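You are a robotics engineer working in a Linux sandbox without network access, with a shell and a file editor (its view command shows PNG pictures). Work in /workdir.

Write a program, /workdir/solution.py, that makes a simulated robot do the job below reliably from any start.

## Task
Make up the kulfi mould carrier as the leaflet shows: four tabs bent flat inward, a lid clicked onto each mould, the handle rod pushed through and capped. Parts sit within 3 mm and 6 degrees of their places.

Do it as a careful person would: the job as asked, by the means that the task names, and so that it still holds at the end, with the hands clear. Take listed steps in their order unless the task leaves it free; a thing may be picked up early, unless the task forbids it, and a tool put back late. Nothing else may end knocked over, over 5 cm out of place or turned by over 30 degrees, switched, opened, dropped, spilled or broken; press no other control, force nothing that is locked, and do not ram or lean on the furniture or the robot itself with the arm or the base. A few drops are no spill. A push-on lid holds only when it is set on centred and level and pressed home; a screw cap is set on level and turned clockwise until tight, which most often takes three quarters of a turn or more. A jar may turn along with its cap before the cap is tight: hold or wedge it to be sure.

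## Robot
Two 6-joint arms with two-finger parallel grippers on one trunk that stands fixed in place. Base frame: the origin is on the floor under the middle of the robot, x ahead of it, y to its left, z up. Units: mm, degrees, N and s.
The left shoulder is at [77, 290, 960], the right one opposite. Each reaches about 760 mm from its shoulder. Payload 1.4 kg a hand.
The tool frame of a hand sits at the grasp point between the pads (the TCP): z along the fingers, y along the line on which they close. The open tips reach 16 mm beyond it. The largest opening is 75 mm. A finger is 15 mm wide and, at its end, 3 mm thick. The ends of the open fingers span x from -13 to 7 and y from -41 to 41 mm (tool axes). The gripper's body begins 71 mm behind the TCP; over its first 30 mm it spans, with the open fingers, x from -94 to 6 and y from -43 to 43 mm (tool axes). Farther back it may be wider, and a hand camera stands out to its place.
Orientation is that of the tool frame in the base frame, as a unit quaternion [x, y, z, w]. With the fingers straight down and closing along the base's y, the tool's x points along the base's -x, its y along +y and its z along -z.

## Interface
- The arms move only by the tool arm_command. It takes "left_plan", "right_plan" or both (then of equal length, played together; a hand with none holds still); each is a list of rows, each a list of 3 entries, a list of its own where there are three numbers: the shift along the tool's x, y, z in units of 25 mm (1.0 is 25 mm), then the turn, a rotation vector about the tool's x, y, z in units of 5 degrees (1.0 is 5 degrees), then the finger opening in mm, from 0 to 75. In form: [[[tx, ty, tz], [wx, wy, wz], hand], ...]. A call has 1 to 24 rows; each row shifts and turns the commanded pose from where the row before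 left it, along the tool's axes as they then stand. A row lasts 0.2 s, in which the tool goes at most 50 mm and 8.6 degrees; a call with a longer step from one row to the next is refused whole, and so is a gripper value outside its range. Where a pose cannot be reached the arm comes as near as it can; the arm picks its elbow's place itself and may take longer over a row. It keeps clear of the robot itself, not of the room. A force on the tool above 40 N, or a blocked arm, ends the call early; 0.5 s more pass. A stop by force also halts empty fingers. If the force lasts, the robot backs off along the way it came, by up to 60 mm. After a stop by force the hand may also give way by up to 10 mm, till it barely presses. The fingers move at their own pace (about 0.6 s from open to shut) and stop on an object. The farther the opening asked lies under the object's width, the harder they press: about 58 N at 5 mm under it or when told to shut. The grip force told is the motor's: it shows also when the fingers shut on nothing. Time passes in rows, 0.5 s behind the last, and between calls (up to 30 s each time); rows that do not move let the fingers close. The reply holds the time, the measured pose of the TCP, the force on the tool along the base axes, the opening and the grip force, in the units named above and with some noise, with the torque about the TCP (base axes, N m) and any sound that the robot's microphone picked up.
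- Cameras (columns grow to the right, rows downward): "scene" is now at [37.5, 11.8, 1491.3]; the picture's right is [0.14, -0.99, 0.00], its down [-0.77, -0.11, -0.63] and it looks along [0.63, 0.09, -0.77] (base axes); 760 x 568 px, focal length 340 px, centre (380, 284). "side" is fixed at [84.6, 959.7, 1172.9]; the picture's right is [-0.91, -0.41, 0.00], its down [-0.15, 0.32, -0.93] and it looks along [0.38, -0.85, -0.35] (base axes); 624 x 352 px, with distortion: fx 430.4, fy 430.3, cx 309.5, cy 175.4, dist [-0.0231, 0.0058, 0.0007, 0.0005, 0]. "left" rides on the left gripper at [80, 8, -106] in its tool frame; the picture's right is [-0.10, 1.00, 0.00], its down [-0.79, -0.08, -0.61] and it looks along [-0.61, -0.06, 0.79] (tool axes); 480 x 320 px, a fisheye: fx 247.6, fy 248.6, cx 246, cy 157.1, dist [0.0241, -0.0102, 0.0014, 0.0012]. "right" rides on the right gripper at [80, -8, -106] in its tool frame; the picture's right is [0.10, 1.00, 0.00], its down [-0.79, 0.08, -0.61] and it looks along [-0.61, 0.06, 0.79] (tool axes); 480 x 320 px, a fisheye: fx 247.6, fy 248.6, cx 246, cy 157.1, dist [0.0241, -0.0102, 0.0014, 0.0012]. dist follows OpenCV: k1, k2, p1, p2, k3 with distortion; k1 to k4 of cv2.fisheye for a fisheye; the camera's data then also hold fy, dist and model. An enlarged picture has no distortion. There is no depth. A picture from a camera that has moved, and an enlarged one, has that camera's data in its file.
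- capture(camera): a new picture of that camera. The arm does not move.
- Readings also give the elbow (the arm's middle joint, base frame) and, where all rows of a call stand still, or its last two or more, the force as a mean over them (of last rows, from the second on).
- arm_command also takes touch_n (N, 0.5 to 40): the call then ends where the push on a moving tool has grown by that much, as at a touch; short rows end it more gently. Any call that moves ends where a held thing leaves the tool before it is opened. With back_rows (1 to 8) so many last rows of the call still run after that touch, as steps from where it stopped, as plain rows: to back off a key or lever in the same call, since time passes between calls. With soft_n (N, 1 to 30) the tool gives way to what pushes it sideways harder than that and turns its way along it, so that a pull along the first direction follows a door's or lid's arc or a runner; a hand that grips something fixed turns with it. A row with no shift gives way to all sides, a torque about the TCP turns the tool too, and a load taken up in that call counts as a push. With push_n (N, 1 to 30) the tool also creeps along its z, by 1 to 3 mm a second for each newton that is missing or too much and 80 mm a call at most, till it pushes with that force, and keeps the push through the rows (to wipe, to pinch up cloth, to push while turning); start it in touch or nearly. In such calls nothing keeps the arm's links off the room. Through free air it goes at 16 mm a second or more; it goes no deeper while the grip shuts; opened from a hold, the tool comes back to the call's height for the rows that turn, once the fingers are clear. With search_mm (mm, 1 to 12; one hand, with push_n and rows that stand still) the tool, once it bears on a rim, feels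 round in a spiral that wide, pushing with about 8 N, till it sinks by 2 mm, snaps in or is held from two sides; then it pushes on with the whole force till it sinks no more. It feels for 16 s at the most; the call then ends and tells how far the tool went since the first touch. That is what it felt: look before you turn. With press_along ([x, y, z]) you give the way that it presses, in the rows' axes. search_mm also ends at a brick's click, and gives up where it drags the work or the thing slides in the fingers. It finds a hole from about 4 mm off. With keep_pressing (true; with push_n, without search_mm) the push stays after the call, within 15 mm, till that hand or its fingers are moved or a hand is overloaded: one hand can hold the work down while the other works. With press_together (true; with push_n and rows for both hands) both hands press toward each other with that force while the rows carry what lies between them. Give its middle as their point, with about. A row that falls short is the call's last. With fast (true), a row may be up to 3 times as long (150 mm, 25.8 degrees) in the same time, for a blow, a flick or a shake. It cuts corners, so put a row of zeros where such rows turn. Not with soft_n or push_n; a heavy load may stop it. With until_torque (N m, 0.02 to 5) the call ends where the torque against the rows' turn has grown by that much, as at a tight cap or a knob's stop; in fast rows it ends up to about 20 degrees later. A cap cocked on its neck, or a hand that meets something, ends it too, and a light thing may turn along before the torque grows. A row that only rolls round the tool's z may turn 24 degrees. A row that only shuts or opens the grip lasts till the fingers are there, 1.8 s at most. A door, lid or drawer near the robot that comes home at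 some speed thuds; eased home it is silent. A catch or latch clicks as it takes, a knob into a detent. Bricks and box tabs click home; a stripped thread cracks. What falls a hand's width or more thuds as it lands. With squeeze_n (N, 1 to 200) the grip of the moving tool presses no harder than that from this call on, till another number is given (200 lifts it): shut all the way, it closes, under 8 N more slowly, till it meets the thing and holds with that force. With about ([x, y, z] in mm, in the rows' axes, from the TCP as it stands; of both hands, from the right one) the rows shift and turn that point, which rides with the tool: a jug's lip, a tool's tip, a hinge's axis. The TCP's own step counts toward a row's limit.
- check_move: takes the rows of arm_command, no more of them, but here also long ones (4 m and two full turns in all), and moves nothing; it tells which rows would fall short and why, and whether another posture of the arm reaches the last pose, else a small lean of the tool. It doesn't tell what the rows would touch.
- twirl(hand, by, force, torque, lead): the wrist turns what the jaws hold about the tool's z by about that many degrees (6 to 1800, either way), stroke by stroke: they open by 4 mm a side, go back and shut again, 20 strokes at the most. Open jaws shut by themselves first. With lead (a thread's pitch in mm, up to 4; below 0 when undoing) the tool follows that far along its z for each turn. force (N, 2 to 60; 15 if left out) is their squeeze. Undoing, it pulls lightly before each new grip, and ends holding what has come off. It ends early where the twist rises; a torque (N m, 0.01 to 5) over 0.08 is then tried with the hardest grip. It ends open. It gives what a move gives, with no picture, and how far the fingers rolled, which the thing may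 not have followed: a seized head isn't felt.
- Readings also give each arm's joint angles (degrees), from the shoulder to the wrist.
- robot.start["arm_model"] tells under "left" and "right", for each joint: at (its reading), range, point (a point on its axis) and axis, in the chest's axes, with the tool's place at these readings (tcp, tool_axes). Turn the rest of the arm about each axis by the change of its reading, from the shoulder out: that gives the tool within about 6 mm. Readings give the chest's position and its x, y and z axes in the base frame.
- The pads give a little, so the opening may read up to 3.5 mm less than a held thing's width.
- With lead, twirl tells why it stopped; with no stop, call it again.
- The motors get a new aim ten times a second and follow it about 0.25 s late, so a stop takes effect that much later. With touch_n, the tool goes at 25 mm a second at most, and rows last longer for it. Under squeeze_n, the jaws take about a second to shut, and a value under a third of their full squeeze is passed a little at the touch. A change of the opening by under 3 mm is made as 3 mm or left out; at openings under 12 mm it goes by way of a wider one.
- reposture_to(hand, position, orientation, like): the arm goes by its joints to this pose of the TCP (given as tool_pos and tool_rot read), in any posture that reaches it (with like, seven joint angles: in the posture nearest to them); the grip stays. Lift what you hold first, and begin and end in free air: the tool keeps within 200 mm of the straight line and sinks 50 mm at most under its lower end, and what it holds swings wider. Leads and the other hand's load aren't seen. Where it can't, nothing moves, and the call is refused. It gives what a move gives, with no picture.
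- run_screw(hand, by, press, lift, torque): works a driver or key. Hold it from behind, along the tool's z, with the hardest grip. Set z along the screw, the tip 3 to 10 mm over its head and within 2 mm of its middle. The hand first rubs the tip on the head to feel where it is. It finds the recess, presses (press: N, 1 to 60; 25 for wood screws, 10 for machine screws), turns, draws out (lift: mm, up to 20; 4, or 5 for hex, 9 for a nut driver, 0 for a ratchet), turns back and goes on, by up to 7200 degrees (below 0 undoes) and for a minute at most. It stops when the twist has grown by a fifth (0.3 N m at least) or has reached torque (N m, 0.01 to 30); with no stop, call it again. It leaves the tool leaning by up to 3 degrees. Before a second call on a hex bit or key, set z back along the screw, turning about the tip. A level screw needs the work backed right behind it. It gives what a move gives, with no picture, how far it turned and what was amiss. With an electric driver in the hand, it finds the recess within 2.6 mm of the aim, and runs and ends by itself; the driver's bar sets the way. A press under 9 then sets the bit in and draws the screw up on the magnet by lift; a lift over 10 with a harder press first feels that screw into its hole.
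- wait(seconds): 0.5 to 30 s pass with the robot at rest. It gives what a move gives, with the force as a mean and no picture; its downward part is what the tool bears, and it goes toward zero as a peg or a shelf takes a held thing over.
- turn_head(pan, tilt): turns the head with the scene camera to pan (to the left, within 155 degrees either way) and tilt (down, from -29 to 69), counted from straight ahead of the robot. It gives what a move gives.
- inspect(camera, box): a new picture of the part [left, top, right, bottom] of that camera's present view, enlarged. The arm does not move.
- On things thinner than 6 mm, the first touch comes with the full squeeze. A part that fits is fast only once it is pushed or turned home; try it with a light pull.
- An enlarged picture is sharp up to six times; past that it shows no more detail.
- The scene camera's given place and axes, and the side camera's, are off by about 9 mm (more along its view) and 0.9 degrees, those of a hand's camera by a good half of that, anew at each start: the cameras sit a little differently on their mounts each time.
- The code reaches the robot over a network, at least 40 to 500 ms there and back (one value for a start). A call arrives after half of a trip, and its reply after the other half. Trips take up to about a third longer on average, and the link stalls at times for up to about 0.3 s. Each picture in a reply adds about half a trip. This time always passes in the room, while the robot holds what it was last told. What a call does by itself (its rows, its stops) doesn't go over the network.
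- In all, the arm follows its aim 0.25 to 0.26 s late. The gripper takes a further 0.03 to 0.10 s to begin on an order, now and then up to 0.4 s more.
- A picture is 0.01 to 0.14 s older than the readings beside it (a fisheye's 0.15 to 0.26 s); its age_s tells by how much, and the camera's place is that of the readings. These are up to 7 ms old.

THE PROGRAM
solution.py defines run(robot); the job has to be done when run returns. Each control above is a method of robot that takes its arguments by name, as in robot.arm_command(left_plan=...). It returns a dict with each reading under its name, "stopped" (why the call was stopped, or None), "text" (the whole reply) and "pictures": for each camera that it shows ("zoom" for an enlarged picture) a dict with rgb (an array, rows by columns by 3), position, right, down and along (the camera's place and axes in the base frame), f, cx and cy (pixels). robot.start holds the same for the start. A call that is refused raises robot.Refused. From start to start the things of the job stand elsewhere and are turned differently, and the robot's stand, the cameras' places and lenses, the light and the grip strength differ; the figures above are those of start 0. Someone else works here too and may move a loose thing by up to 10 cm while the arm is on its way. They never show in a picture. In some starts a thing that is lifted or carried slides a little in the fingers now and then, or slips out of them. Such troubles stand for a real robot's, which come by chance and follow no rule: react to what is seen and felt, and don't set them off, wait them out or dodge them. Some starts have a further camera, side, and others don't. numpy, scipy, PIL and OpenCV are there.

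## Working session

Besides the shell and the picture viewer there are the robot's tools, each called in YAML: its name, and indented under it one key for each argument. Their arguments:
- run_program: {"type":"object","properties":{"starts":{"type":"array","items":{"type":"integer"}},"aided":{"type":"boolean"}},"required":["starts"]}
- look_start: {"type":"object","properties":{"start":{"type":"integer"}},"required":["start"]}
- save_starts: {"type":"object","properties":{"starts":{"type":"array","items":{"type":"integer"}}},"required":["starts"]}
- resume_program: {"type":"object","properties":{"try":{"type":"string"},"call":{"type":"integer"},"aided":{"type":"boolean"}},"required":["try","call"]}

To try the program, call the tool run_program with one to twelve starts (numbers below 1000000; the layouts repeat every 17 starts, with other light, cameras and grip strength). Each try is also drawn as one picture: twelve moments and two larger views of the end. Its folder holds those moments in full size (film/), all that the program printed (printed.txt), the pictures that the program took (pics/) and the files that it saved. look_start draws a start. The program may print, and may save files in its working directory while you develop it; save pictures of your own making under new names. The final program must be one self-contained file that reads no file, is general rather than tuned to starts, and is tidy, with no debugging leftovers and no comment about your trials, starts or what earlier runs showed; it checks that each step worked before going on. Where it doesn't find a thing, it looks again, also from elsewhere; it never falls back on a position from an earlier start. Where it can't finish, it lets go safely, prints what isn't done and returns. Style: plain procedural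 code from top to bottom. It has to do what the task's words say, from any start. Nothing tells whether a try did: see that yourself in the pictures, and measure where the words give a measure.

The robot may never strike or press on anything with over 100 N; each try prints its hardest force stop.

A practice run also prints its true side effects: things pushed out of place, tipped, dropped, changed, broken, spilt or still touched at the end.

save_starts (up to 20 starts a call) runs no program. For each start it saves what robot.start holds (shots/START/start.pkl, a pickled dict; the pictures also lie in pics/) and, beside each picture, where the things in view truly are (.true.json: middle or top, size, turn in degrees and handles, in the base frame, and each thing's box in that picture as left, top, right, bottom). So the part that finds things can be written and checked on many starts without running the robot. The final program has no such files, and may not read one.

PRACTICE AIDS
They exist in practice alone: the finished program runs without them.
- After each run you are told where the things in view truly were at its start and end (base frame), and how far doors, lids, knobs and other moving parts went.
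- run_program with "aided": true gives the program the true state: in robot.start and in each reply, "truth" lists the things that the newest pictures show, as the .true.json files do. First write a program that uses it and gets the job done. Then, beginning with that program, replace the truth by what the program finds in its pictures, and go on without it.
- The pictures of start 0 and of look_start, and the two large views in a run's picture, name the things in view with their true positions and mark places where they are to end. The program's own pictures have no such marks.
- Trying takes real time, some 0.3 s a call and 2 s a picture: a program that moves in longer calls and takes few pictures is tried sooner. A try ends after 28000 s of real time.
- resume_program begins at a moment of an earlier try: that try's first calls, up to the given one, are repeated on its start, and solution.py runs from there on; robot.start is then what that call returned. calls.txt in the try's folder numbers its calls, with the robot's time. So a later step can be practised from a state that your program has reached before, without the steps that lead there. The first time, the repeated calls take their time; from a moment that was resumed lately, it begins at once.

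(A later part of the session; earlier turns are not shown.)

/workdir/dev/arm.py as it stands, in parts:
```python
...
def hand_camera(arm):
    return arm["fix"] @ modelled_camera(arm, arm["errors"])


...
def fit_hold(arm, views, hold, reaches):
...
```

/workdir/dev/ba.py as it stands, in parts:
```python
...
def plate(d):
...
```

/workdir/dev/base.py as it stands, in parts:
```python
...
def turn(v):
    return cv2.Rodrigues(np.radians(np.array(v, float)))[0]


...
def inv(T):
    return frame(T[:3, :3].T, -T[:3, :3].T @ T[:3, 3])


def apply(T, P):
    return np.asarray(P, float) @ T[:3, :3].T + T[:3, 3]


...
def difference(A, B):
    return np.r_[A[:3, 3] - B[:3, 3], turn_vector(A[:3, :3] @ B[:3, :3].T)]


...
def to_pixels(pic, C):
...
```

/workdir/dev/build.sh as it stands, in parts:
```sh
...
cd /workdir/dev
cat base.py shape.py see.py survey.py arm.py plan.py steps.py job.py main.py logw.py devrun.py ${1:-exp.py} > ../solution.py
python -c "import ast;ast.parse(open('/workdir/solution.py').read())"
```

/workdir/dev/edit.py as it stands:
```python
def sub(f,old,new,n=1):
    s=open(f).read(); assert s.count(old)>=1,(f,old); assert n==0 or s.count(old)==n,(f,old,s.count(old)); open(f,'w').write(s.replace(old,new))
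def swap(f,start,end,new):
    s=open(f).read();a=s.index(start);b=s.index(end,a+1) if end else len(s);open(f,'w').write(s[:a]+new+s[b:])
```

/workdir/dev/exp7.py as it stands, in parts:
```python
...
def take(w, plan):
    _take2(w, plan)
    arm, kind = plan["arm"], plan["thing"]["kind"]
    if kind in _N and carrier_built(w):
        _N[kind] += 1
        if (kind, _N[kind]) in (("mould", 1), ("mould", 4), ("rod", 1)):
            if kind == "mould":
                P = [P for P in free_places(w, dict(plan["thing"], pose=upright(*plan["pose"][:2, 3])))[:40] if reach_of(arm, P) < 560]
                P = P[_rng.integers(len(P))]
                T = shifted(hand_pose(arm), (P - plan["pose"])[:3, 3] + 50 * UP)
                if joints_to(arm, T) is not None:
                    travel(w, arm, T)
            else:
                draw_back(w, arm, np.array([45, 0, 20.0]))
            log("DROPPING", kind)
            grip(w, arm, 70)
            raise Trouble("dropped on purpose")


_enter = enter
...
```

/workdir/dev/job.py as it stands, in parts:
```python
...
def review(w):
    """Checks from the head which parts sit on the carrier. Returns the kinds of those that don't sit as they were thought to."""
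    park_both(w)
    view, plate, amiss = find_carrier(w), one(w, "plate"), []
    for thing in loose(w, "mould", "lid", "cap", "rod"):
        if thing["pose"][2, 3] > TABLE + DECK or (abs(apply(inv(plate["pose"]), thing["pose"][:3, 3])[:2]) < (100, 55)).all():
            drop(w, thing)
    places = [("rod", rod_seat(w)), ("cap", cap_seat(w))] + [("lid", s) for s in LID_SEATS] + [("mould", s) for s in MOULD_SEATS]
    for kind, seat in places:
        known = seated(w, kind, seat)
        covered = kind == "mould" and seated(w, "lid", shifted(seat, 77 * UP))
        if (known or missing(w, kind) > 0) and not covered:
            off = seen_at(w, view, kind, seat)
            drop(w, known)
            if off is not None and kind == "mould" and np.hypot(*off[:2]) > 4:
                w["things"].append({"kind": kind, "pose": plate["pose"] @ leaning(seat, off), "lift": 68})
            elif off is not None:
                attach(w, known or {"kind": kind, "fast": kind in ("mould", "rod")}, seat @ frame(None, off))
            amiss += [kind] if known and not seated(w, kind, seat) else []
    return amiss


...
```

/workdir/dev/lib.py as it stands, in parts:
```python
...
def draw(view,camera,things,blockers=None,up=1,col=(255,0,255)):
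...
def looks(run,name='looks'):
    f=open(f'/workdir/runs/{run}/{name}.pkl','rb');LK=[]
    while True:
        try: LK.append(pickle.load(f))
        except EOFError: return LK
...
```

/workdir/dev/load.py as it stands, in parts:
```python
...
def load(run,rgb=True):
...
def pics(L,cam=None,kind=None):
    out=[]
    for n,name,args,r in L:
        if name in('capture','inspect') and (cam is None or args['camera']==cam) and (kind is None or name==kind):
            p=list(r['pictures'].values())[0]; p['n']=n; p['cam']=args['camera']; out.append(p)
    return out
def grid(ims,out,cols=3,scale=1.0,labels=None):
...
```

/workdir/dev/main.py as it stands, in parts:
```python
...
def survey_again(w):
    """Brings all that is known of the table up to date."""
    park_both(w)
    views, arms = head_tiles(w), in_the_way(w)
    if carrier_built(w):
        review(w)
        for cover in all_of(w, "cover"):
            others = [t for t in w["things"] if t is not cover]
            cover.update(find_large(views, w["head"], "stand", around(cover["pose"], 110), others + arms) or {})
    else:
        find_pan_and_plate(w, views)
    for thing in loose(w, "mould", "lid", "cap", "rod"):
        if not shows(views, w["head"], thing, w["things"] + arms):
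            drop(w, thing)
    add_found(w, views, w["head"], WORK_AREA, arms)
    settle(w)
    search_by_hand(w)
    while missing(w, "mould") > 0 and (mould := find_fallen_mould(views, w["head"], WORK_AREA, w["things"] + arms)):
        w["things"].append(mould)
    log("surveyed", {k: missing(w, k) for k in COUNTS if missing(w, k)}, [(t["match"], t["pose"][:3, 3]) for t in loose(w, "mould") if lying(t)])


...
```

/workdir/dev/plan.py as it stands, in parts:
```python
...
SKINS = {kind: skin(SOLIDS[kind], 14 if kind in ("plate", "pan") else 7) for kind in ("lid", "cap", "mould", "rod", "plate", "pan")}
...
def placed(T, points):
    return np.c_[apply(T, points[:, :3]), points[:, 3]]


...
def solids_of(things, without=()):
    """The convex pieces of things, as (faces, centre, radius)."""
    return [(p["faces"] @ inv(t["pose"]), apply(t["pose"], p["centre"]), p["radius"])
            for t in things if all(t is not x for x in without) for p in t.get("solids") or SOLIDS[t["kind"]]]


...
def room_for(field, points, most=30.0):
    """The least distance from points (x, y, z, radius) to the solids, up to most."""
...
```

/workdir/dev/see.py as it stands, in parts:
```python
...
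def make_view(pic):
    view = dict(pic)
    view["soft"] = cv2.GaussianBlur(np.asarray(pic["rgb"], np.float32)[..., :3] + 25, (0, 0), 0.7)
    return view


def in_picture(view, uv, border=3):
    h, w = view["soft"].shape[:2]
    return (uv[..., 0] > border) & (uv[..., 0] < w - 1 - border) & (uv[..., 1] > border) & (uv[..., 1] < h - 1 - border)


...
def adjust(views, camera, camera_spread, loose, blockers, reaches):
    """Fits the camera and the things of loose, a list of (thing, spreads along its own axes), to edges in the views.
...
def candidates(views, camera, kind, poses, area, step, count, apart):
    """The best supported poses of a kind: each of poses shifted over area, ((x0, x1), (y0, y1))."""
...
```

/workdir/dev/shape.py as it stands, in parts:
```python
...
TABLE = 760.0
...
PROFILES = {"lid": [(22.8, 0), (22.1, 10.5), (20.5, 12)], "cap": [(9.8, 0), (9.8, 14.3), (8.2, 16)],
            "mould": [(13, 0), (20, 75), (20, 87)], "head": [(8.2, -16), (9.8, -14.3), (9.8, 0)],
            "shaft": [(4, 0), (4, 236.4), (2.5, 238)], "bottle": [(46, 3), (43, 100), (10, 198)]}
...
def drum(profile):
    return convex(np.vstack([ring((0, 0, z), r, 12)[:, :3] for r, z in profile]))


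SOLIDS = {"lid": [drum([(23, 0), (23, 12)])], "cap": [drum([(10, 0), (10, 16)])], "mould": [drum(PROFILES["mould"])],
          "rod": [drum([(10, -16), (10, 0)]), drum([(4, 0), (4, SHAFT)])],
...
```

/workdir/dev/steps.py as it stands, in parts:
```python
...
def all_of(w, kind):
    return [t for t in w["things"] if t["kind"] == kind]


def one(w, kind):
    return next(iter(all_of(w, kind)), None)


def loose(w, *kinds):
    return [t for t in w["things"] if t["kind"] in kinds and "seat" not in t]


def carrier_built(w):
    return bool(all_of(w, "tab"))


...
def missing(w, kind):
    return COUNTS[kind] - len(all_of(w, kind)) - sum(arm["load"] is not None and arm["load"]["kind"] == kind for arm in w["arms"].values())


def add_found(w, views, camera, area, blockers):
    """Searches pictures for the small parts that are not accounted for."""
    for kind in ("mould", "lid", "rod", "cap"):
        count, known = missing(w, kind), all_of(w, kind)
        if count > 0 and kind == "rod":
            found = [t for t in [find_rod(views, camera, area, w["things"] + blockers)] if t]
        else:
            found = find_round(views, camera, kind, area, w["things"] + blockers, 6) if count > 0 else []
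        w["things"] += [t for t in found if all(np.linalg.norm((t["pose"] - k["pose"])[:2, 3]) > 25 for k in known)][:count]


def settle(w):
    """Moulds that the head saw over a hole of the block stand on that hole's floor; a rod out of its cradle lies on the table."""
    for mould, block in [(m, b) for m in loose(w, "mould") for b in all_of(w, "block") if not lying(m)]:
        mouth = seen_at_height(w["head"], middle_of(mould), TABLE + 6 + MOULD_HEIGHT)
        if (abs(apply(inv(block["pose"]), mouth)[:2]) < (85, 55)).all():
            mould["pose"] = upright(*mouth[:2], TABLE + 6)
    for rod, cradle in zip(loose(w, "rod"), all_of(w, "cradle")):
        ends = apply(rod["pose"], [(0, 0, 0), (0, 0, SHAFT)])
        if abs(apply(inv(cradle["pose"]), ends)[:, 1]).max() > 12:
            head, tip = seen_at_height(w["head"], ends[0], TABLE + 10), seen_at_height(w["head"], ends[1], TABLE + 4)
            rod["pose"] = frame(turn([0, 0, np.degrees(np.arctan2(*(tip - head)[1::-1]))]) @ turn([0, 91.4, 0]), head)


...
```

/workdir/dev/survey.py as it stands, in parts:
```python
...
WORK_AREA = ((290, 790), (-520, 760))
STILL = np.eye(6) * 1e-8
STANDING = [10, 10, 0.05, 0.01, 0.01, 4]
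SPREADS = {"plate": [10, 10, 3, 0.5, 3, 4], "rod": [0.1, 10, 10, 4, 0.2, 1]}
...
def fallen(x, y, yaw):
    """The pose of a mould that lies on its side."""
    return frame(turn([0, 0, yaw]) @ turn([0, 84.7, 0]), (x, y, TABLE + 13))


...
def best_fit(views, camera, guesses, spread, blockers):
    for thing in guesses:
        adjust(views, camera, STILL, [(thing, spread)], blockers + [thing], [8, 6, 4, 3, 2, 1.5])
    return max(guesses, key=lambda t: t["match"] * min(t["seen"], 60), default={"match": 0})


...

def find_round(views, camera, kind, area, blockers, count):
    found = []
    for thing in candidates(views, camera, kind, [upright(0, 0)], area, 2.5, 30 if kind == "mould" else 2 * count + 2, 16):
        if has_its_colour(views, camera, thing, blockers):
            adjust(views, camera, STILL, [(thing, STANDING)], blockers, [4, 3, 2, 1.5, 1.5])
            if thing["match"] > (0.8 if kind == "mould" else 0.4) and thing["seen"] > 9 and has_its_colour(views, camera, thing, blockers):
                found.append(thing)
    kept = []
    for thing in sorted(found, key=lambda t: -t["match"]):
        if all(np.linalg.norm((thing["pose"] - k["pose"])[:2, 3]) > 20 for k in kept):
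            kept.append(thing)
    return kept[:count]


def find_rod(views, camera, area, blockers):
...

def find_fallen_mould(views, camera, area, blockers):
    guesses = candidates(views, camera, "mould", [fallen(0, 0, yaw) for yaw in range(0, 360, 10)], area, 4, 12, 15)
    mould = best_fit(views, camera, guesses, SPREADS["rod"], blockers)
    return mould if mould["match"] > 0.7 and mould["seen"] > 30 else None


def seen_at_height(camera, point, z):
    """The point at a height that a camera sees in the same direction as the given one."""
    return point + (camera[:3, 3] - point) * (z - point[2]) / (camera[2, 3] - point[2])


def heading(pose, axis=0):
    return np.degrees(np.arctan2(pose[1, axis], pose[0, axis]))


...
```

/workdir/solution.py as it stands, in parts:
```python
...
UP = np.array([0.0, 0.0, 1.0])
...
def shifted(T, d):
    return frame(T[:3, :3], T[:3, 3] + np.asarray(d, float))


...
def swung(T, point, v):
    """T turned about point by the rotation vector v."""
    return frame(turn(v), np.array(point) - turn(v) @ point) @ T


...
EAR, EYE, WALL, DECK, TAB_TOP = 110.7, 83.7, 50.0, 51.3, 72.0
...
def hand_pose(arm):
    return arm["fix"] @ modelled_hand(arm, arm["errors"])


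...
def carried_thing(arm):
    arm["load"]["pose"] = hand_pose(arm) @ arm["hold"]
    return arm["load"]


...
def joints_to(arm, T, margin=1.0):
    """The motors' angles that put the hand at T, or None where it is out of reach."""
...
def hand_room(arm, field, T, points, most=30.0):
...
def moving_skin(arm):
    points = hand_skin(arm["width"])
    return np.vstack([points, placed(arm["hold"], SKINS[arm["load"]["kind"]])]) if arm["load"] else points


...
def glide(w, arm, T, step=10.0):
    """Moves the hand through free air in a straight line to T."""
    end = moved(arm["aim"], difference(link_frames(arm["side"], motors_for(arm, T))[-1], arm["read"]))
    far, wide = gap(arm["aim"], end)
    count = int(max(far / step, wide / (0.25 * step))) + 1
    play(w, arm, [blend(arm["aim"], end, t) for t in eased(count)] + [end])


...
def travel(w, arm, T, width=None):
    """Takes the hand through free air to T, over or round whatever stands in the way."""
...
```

```bash
cd /workdir/dev; cat > t60.py <<'E'
from lib import *
import lib,re
def case(run,k):
    f=sorted(glob.glob(f'/workdir/runs/{run}/ck_surveyagain*'),key=lambda f:float(f.split('_')[-3]))[k]
    w=pickle.load(open(f,'rb'));t=float(f.split('_')[-3])
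    L=load(run,False);times={n:r.get('time',0) for n,_,_,r in L}
    n=max(n for n in times if times[n] and times[n]<=t+0.01)
    P=[p for p in pics(L,'scene','inspect') if p['n']<=n][-4:-1]
    return w,[make_view(dict(p,rgb=np.array(Image.open(p['file']).convert('RGB')))) for p in P]
TRUE={'034_start60':[(381,263),(408,344)],'034_start62':[(375,-263)],'034_start63':[(478,211)],'034_start68':[(500,-270),(393,-254)]}
if __name__=='__main__':
  ims=[]
  for run in TRUE:
    w,views=case(run,2);t0=time.time()
    G=candidates(views,w['head'],'mould',[fallen(0,0,y) for y in range(0,360,10)],WORK_AREA,4,12,15)
    best_fit(views,w['head'],G,SPREADS['rod'],w['things'])
    print(run,'%.0fs'%(time.time()-t0),TRUE[run])
    for g in G[:7]: print('   %.2f %.2f/%d'%(g['support'],g['match'],g['seen']),apply(g['pose'],(0,0,43)).round(),'%.0f'%heading(g['pose'],2))
    for x,y in TRUE[run]:
        for v in views:
            uv=to_pixels(v,apply(inv(w['head']),(x,y,776)))
            if in_picture(v,uv,60):
                u,r=uv.astype(int);im=draw(v,w['head'],G,[],2);ims.append(im[max(0,2*r-160):2*r+160,max(0,2*u-160):2*u+160]);break
  grid(ims,'a.png',4)
E
python t60.py
```

```text
034_start60 11s [(381, 263), (408, 344)]
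   0.47 0.41/44 [698. -23. 776.] 5
   0.41 0.47/53 [710.  97. 777.] 12
   0.41 0.38/64 [709. -24. 777.] -10
   0.38 0.30/98 [459. -19. 777.] -154
   0.38 0.37/104 [459. -19. 777.] -155
   0.38 0.28/108 [461. -51. 777.] 150
   0.37 0.30/106 [462. -56. 777.] 144
034_start62 12s [(375, -263)]
   0.41 0.47/78 [380. 436. 777.] -126
   0.40 0.45/62 [ 382. -233.  777.] 149
   0.39 0.52/61 [ 385. -224.  777.] 170
   0.38 0.58/62 [ 379. -264.  777.] -171
   0.38 0.37/46 [ 719. -114.  777.] -9
   0.37 0.83/30 [558. -96. 777.] 101
   0.36 0.33/54 [ 388. -230.  777.] 161
034_start63 11s [(478, 211)]
   0.42 0.43/56 [ 721. -106.  777.] -12
   0.38 0.42/106 [ 469. -122.  777.] 140
   0.38 0.73/15 [ 714. -237.  777.] -20
   0.36 0.29/124 [ 465. -113.  777.] 150
   0.36 0.40/118 [591.  42. 777.] -149
   0.36 0.43/114 [591.  42. 777.] -149
   0.36 0.28/80 [348. 435. 777.] -88
034_start68 10s [(500, -270), (393, -254)]
   0.42 0.36/42 [ 704. -146.  776.] -4
   0.40 0.30/108 [ 433. -131.  777.] 160
   0.39 0.33/124 [ 368. -129.  777.] 14
   0.39 0.56/62 [ 394. -249.  777.] 156
   0.38 0.34/93 [ 483. -139.  777.] 113
   0.37 0.32/56 [ 402. -276.  777.] 180
   0.37 0.09/22 [687. -36. 777.] -2
```

View /workdir/dev/a.png

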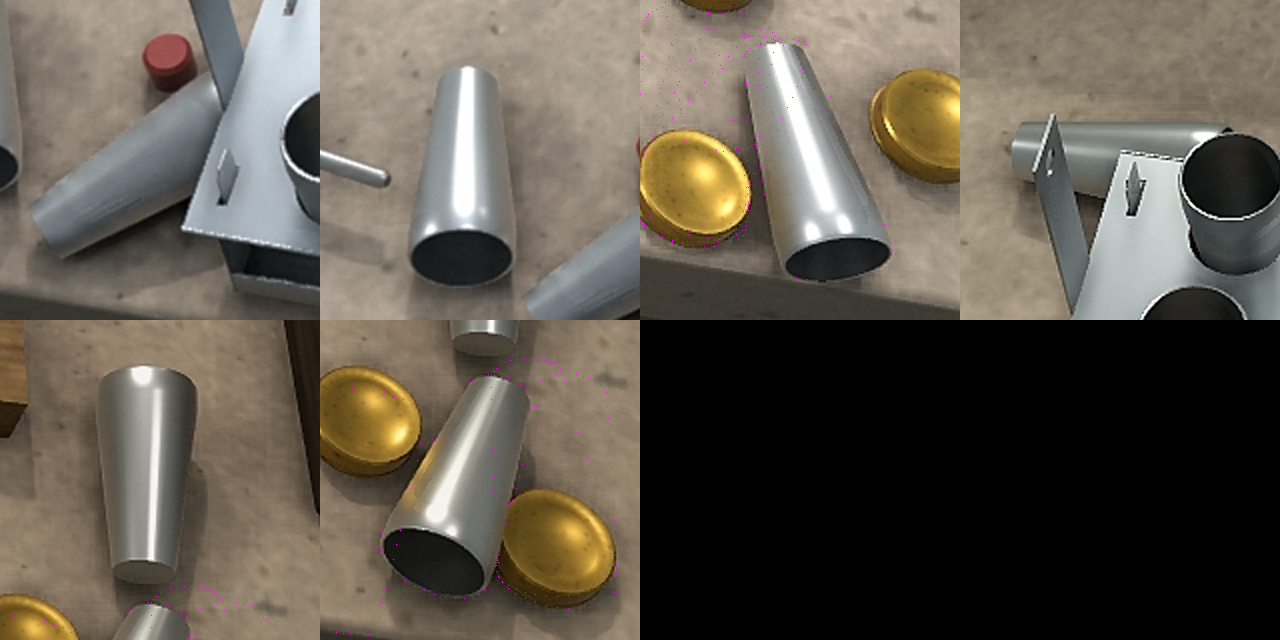

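```bash
cd /workdir/dev; cat > t61.py <<'E'
from t60 import *
ims=[]
for run in TRUE:
    w,views=case(run,2);t0=time.time();G=[]
    for x in range(320,720,100):
      for y in range(-480,640,100):
        G+=candidates(views,w['head'],'mould',[fallen(0,0,a) for a in range(0,360,10)],((x,x+100),(y,y+100)),4,3,15)
    t1=time.time()
    best_fit(views,w['head'],G,SPREADS['rod'],w['things'])
    print(run,'%.0fs %.0fs'%(t1-t0,time.time()-t1),TRUE[run])
    G=sorted([g for g in G if g['seen']>30],key=lambda g:-g['match'])
    for g in G[:6]: print('   %.2f %.2f/%d'%(g['support'],g['match'],g['seen']),apply(g['pose'],(0,0,43)).round(),'%.0f'%heading(g['pose'],2))
    for x,y in TRUE[run]:
        for v in views:
            uv=to_pixels(v,apply(inv(w['head']),(x,y,776)))
            if in_picture(v,uv,60):
                g=[g for g in G if np.hypot(*(apply(g['pose'],(0,0,43))[:2]-(x,y)))<25][:1]
                u,r=uv.astype(int);im=draw(v,w['head'],g,[],3)
                m=(im==(255,0,255)).all(2).astype(np.uint8);im[cv2.dilate(m,np.ones((2,2)))>0]=(255,0,255)
                ims.append(im[max(0,3*r-220):3*r+220,max(0,3*u-220):3*u+220]);break
grid(ims,'a.png',3)
E
python t61.py
```

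```text
034_start60 10s 4s [(381, 263), (408, 344)]
   0.30 0.88/40 [547. -72. 777.] -88
   0.24 0.80/45 [656. 512. 777.] -88
   0.22 0.75/44 [373.  42. 777.] -93
   0.26 0.72/80 [526.  31. 777.] -87
   0.25 0.72/78 [526.  31. 777.] -87
   0.23 0.61/66 [655. 374. 777.] 88
034_start62 10s 4s [(375, -263)]
   0.26 0.84/38 [637. -75. 777.] -101
   0.29 0.76/42 [637. -78. 777.] 101
   0.26 0.74/31 [ 515. -393.  777.] 87
   0.26 0.74/93 [655.  92. 777.] 89
   0.24 0.74/112 [534. -74. 777.] -88
   0.28 0.69/39 [ 550. -359.  777.] -177
034_start63 10s 3s [(478, 211)]
   0.28 0.71/35 [ 511. -388.  777.] -88
   0.26 0.71/38 [ 546. -357.  777.] -177
   0.26 0.68/31 [ 511. -391.  777.] 87
   0.25 0.66/83 [661. 274. 777.] -88
   0.26 0.61/85 [661. 271. 777.] 88
   0.28 0.60/100 [661. 406. 777.] -88
034_start68 10s 3s [(500, -270), (393, -254)]
   0.25 0.75/89 [655.  91. 777.] 89
   0.26 0.71/38 [ 549. -350.  777.] -176
   0.27 0.71/62 [650. 414. 777.] -87
   0.25 0.69/42 [629. -83. 777.] -83
   0.25 0.60/60 [652. 279. 777.] 89
   0.39 0.56/62 [ 394. -249.  777.] 156
```

View /workdir/dev/a.png

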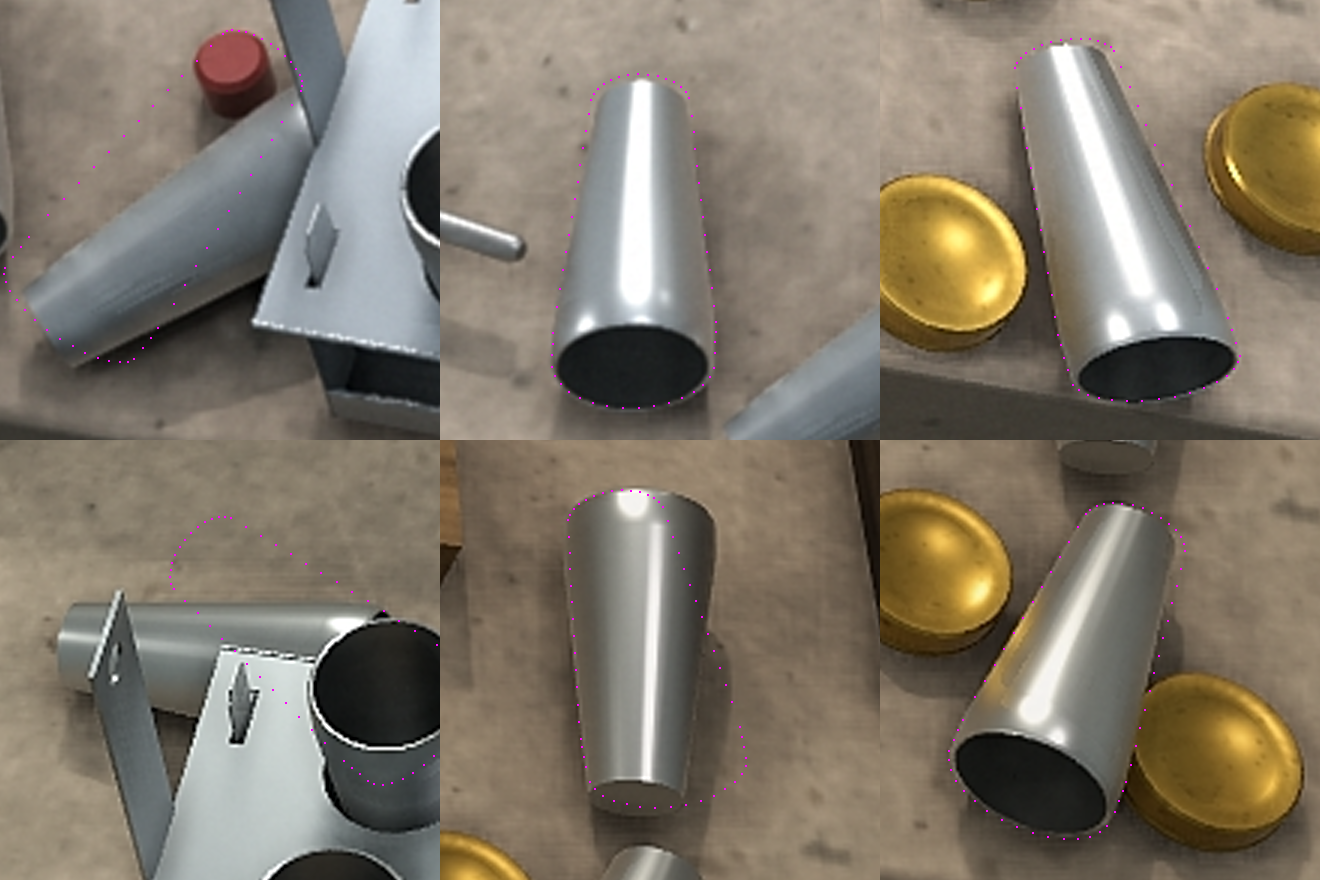

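```bash
cd /workdir/dev; cat > t62.py <<'E'
from t60 import *
C=[]
for run,x,y,a in (('034_start60',408,344,-175),('034_start62',375,-263,-171),('034_start68',500,-270,-2),('034_start68',393,-254,156)):
    w,views=case(run,2)
    G=candidates(views,w['head'],'mould',[fallen(0,0,b) for b in range(a-12,a+13,2)],((x-43*np.cos(np.radians(a))-14,x-43*np.cos(np.radians(a))+14),(y-43*np.sin(np.radians(a))-14,y-43*np.sin(np.radians(a))+14)),1.5,1,15)
    C.append((views,w['head'],G[0]['pose'],w['things']))
H=[]
for run in ('033_start51','033_start53','033_start59','033_start61'):
    L=load(run,False);P={p['n']:p for p in pics(L)}
    for n,arm,things,focus in looks(run):
        if arm['load'] and arm['load']['kind']=='mould' and n in P:
            H.append((arm,make_view(dict(P[n],rgb=np.array(Image.open(P[n]['file']).convert('RGB'))))))
H=H[::2]
def score(prof):
    PROFILES['mould']=prof;a=[];b=[];ang=[]
    for views,head,pose,things in C:
        t={'kind':'mould','pose':pose};adjust(views,head,STILL,[(t,SPREADS['rod'])],things,[4,3,2,1.5,1]);a.append(t['match'])
    for arm,v in H:
        t=fit_hold(arm,[v],arm['hold'],[3,2,1.5,1,1]);b.append(t['match']);ang.append(difference(inv(arm['hold'])@t['pose'],np.eye(4))[[0,2,4]])
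    print(prof,np.array(a),'%.3f'%np.mean(b),np.mean(ang,0),flush=True)
score([(13,0),(20,75),(20,87)])
for r0 in (11.5,12,12.5):
  for r1,z1,r2 in ((19.5,75,19),(19.8,75,19),(19.8,78,19.2),(19.2,75,19.2)):
    score([(r0,0),(r1,z1),(r2,87)])
score([(12,1),(19.8,76),(19,87)])
score([(12,2),(19.8,76),(19,87)])
E
python t62.py
```

```text
[(13, 0), (20, 75), (20, 87)] [0.48 0.55 0.66 0.63] 0.869 [ 0.18  0.03 -0.21]
[(11.5, 0), (19.5, 75), (19, 87)] [0.81 0.9  0.87 0.95] 0.915 [-2.32  0.55 -0.6 ]
[(11.5, 0), (19.8, 75), (19, 87)] [0.87 0.92 0.87 0.9 ] 0.918 [-2.18  0.45 -0.25]
[(11.5, 0), (19.8, 78), (19.2, 87)] [0.88 0.89 0.88 0.95] 0.900 [-2.37  0.57 -0.59]
[(11.5, 0), (19.2, 75), (19.2, 87)] [0.78 0.76 0.84 0.81] 0.893 [-2.42  0.62 -0.85]
[(12, 0), (19.5, 75), (19, 87)] [0.82 0.89 0.84 0.9 ] 0.923 [-1.52  0.39 -0.53]
[(12, 0), (19.8, 75), (19, 87)] [0.84 0.9  0.85 0.84] 0.935 [-1.39  0.32 -0.27]
[(12, 0), (19.8, 78), (19.2, 87)] [0.75 0.88 0.88 0.8 ] 0.921 [-1.56  0.43 -0.61]
[(12, 0), (19.2, 75), (19.2, 87)] [0.81 0.84 0.81 0.71] 0.909 [-1.62  0.47 -0.78]
[(12.5, 0), (19.5, 75), (19, 87)] [0.66 0.71 0.79 0.65] 0.908 [-0.72  0.27 -0.54]
[(12.5, 0), (19.8, 75), (19, 87)] [0.74 0.74 0.76 0.71] 0.911 [-0.63  0.2  -0.31]
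[(12.5, 0), (19.8, 78), (19.2, 87)] [0.66 0.7  0.77 0.67] 0.897 [-0.75  0.29 -0.58]
[(12.5, 0), (19.2, 75), (19.2, 87)] [0.6  0.68 0.76 0.65] 0.875 [-0.82  0.34 -0.75]
[(12, 1), (19.8, 76), (19, 87)] [0.92 0.97 0.89 0.89] 0.921 [-2.39  0.41 -0.07]
[(12, 2), (19.8, 76), (19, 87)] [0.92 0.82 0.76 0.92] 0.919 [-3.27  0.47  0.2 ]
```

```bash
cd /workdir/dev; python - <<'E'
from edit import *
sub('shape.py','"mould": [(13, 0), (20, 75), (20, 87)]','"mould": [(12, 0), (19.8, 75), (19, 87)]')
sub('shape.py','"mould": [drum(PROFILES["mould"])]','"mould": [drum([(13, 0), (20, 75), (20, 87)])]')
sub('survey.py','turn([0, 84.7, 0]), (x, y, TABLE + 13))','turn([0, 84.1, 0]), (x, y, TABLE + 12))')
swap('survey.py','def find_fallen_mould(','def seen_at_height(','''def find_fallen_mould(views, camera, things, blockers):
    poses, field = [fallen(0, 0, yaw) for yaw in range(0, 360, 8)], solids_of(things)
    patches = [((x, x + 100), (y, y + 100)) for x in range(*WORK_AREA[0], 100) for y in range(*WORK_AREA[1], 100)]
    guesses = [t for patch in patches for t in candidates(views, camera, "mould", poses, patch, 3, 5, 15)]
    guesses = [t for t in guesses if room_for(field, placed(t["pose"], SKINS["mould"][::3])) > -5]
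    mould = best_fit(views, camera, guesses, SPREADS["rod"], things + blockers)
    return mould if mould["match"] > 0.72 and mould["seen"] > 45 else None


''')
sub('main.py','find_fallen_mould(views, w["head"], WORK_AREA, w["things"] + arms)','find_fallen_mould(views, w["head"], w["things"], arms)')
E
cat > t61.py <<'E'
from t60 import *
import lib
_b=best_fit
def bf(views,camera,G,*a):
    o=_b(views,camera,G,*a)
    for g in sorted(G,key=lambda t:-t["match"] * min(t["seen"], 60))[:6]: print('   %.2f %.2f/%d'%(g['support'],g['match'],g['seen']),apply(g['pose'],(0,0,43)).round(),'%.0f'%heading(g['pose'],2))
    return o
lib.best_fit=bf
for run in TRUE:
    w,views=case(run,2);t0=time.time();print(run,TRUE[run])
    m=lib.find_fallen_mould(views,w['head'],w['things'],[]);print(time.time()-t0)
E
python t61.py
```

```text
034_start60 [(381, 263), (408, 344)]
   0.29 0.96/78 [376. 269. 777.] -45
   0.49 0.90/124 [404. 349. 777.] -159
   0.32 0.90/124 [404. 349. 777.] -159
   0.32 0.90/124 [404. 349. 777.] -159
   0.33 0.53/64 [735.  36. 776.] 86
   0.33 0.52/89 [ 790. -187.  776.] -89
26.97446846961975
034_start62 [(375, -263)]
   0.52 0.90/62 [ 378. -264.  776.] -170
   0.29 0.70/76 [741. -71. 777.] -123
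   0.29 0.68/79 [792. -67. 776.] 70
   0.30 0.54/92 [793. -66. 776.] 85
   0.32 0.52/90 [781. -97. 777.] 86
   0.25 0.52/104 [562. 412. 777.] 4
26.892647743225098
034_start63 [(478, 211)]
   0.28 0.57/98 [795. -56. 776.] 85
   0.36 0.55/94 [528.  22. 776.] -0
   0.31 0.55/96 [810.  -6. 776.] -7
   0.27 0.51/92 [782. -88. 777.] 85
   0.27 0.48/94 [548. 442. 776.] 171
   0.27 0.47/62 [ 596. -320.  777.] 170
28.05145025253296
034_start68 [(500, -270), (393, -254)]
   0.40 0.90/62 [ 394. -248.  777.] 157
   0.49 0.89/62 [ 394. -248.  777.] 157
   0.40 0.68/62 [ 500. -261.  776.] -8
   0.31 0.58/62 [ 508. -263.  777.] -177
   0.25 0.53/80 [334. 164. 776.] 89
   0.40 0.50/62 [ 383. -221.  776.] 28
26.519104719161987
```

```bash
cd /workdir/dev; cat > t63.py <<'E'
from lib import *
ims=[]
for run,k in (('034_start62',3),('034_start68',3),('034_start63',3),('034_start60',8)):
    f=sorted(glob.glob(f'/workdir/runs/{run}/ck_surveyagain*'),key=lambda f:float(f.split('_')[-3]))[k]
    w=pickle.load(open(f,'rb'));t=float(f.split('_')[-3])
    L=load(run,False);times={n:r.get('time',0) for n,_,_,r in L};n=max(n for n in times if times[n] and times[n]<=t+0.01);P={p['n']:p for p in pics(L)}
    for m in loose(w,'mould'):
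        print(run,m['pose'][:3,3],m['match'],m['seen'],one(w,'block')['pose'][:3,3])
        for k,arm,things,focus in looks(run):
            if n-16<k<=n:
                v=make_view(dict(P[k],rgb=np.array(Image.open(P[k]['file']).convert('RGB'))));c=dict(m)
                adjust([v],hand_camera(arm),STILL,[(c,STANDING)],things,[1.5])
                if c['match']>0.7:
                    print('  hand',k,c['match'],c['seen']);ims.append(draw(v,hand_camera(arm),[m],[],2))
grid(ims,'a.png',2,0.8)
E
python t63.py
```

```text
034_start62 [357.96  97.76 760.  ] 0.975 40 [ 587.28 -126.31  759.99]
034_start68 [364.87 105.62 760.  ] 0.925 40 [ 583.15 -117.37  759.99]
034_start63 [347.21  87.06 760.  ] 1.0 40 [ 585.02 -125.15  760.01]
034_start63 [347.14  32.48 760.  ] 0.8695652173913043 69 [ 585.02 -125.15  760.01]
034_start60 [571.78  27.6  760.  ] 0.8181818181818182 11 [579.71 -20.71 760.01]Traceback (most recent call last):
  File "/workdir/dev/t63.py", line 15, in <module>
    grid(ims,'a.png',2,0.8)
    ~~~~^^^^^^^^^^^^^^^^^^^
  File "/workdir/dev/load.py", line 35, in grid
    h=max(i.shape[0] for i in ims);w=max(i.shape[1] for i in ims)
ValueError: max() iterable argument is empty
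```

View /workdir/dev/a.png

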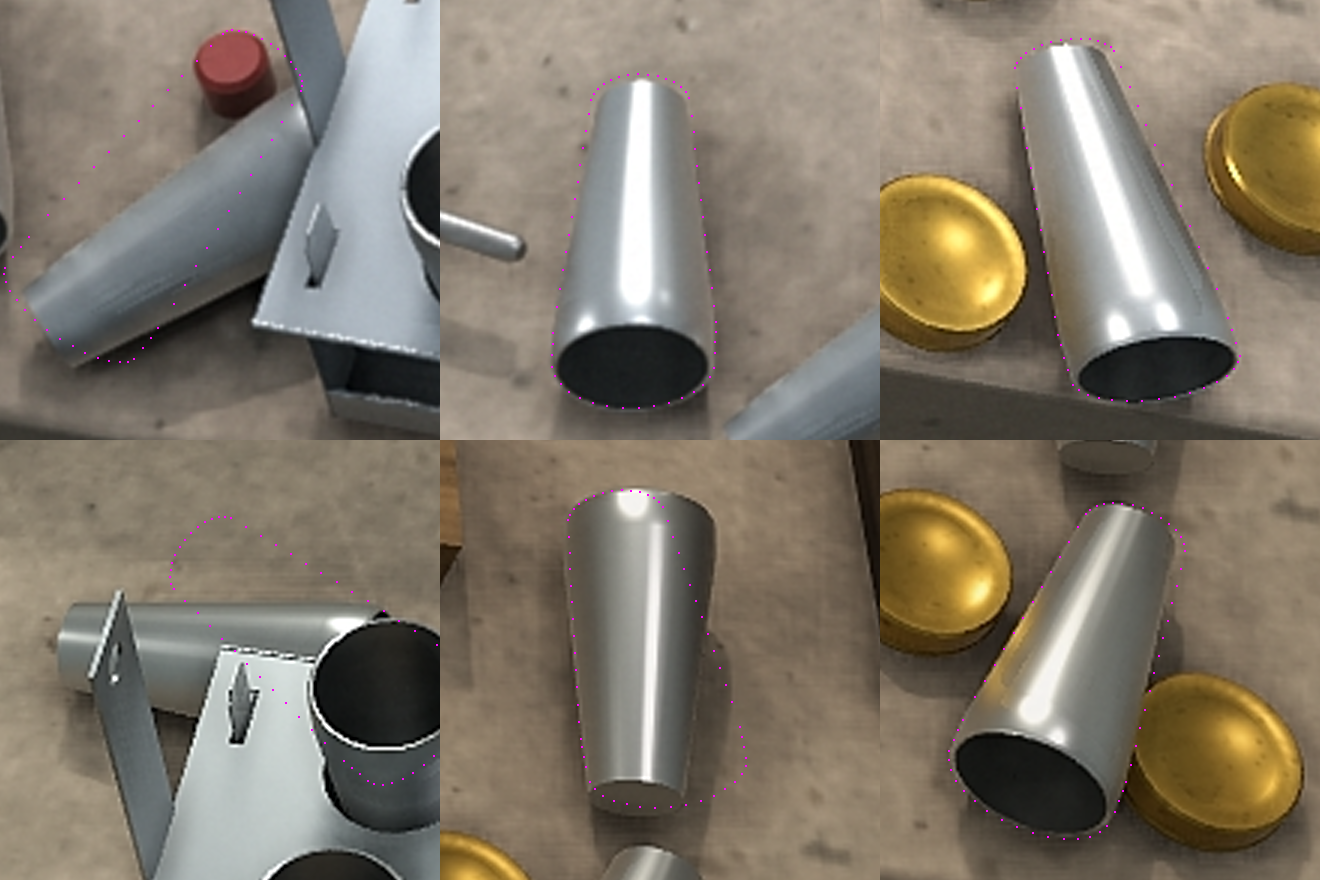

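```bash
cd /workdir/dev; grep -n "find_round" *.py | grep -v "^t[0-9]" | cut -c1-120; python - <<'E'
from edit import *
sub('survey.py','def find_round(views, camera, kind, area, blockers, count):\n    found = []','def find_round(views, camera, kind, area, blockers):\n    found, (count, match, seen) = [], (30, 0.8, 19) if kind == "mould" else (14, 0.4, 9)')
sub('survey.py','30 if kind == "mould" else 2 * count + 2, 16)','count, 16)')
sub('survey.py','thing["match"] > (0.8 if kind == "mould" else 0.4) and thing["seen"] > 9 and','thing["match"] > match and thing["seen"] > seen and')
sub('survey.py','    return kept[:count]','    return kept')
sub('survey.py','for x in range(*WORK_AREA[0], 100) for y','for x in range(290, 690, 100) for y')
sub('survey.py','mould["match"] > 0.72','mould["match"] > 0.66')
swap('steps.py','def add_found(','def settle(','''def within_carrier(w, thing):
    return carrier_built(w) and (abs(apply(inv(one(w, "plate")["pose"]), thing["pose"][:3, 3])[:2]) < (105, 68)).all()


def add_found(w, views, camera, area, blockers):
    """Searches pictures for the small parts that are not accounted for. The carrier's empty holes look like moulds."""
    for kind in [k for k in ("mould", "lid", "rod", "cap") if missing(w, k) > 0]:
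        if kind == "rod":
            found = [t for t in [find_rod(views, camera, area, w["things"] + blockers)] if t]
        else:
            found = [t for t in find_round(views, camera, kind, area, w["things"] + blockers) if not within_carrier(w, t)]
        new = [t for t in found if all(np.linalg.norm((t["pose"] - k["pose"])[:2, 3]) > 25 for k in all_of(w, kind))]
        w["things"] += new[:missing(w, kind)]


''')
sub('job.py','''TABLE + DECK or (abs(apply(inv(plate["pose"]), thing["pose"][:3, 3])[:2]) < (100, 55)).all():''','''TABLE + DECK or within_carrier(w, thing):''')
E
sed -i 's/(("mould", 1), ("mould", 4), ("rod", 1))/(("mould", 1), ("rod", 1))/; s/+ 50 \* UP)$/+ 22 * UP)/' exp7.py
python - <<'E'
import sys; sys.path.insert(0,'/workdir/dev')
from edit import *
# lay the mould down rather than let it bounce: tip it over low above the table
sub('/workdir/dev/exp7.py','''                if joints_to(arm, T) is not None:
                    travel(w, arm, T)
''','''                if joints_to(arm, T) is not None:
                    travel(w, arm, T)
                    H = hand_pose(arm)
                    for v in (25 * H[:3, 1], -25 * H[:3, 1], 25 * np.cross(H[:3, 1], UP)):
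                        T = shifted(swung(H, carried_thing(arm)["pose"][:3, 3], v), -52 * UP)
                        if joints_to(arm, T) is not None and hand_room(arm, solids_of(w["things"]), T, moving_skin(arm)) > 0:
                            glide(w, arm, T)
                            break
''')
E
./build.sh exp7.py; cp ../solution.py old/035.py; timeout 500 python dry.py 6 13 | cut -c1-600
```

```text
steps.py:111:            found = find_round(views, camera, kind, area, w["things"] + blockers, 6) if count > 0 else []
survey.py:59:def find_round(views, camera, kind, area, blockers, count):Traceback (most recent call last):
  File "/workdir/dev/dry.py", line 58, in <module>
    step(w);out.append('|')
    ~~~~^^^
  File "/workdir/dev/job.py", line 373, in bend_tabs
    flatten_tab(w, tab)
    ~~~~~~~~~~~^^^^^^^^
  File "/workdir/dev/job.py", line 351, in flatten_tab
    poke(w, apply(bent(tab, 0), (under_tip, 0, 3)), [tab], 18, 19)
    ~~~~^^^^^^^^^^^^^^^^^^^^^^^^^^^^^^^^^^^^^^^^^^^^^^^^^^^^^^^^^^
  File "/workdir/dev/job.py", line 343, in poke
    snapped = pulse(w, [(arm, T, -force * UP, apply(T, (3, 0, 16)))])
  File "/workdir/dev/plan.py", line 292, in pulse
    if in_reach(w, moves):
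       ~~~~~~~~^^^^^^^^^^
  File "/workdir/dev/plan.py", line 130, in in_reach
    return "short" not in w["robot"].check_move(**plans_for([(arm, poses[:24]) for arm, poses in cut_to_rows(moves)]))["text"]
                          ^^^^^^^^^^^^^^^^^^^^^
AttributeError: type object 'R' has no attribute 'check_move'
```

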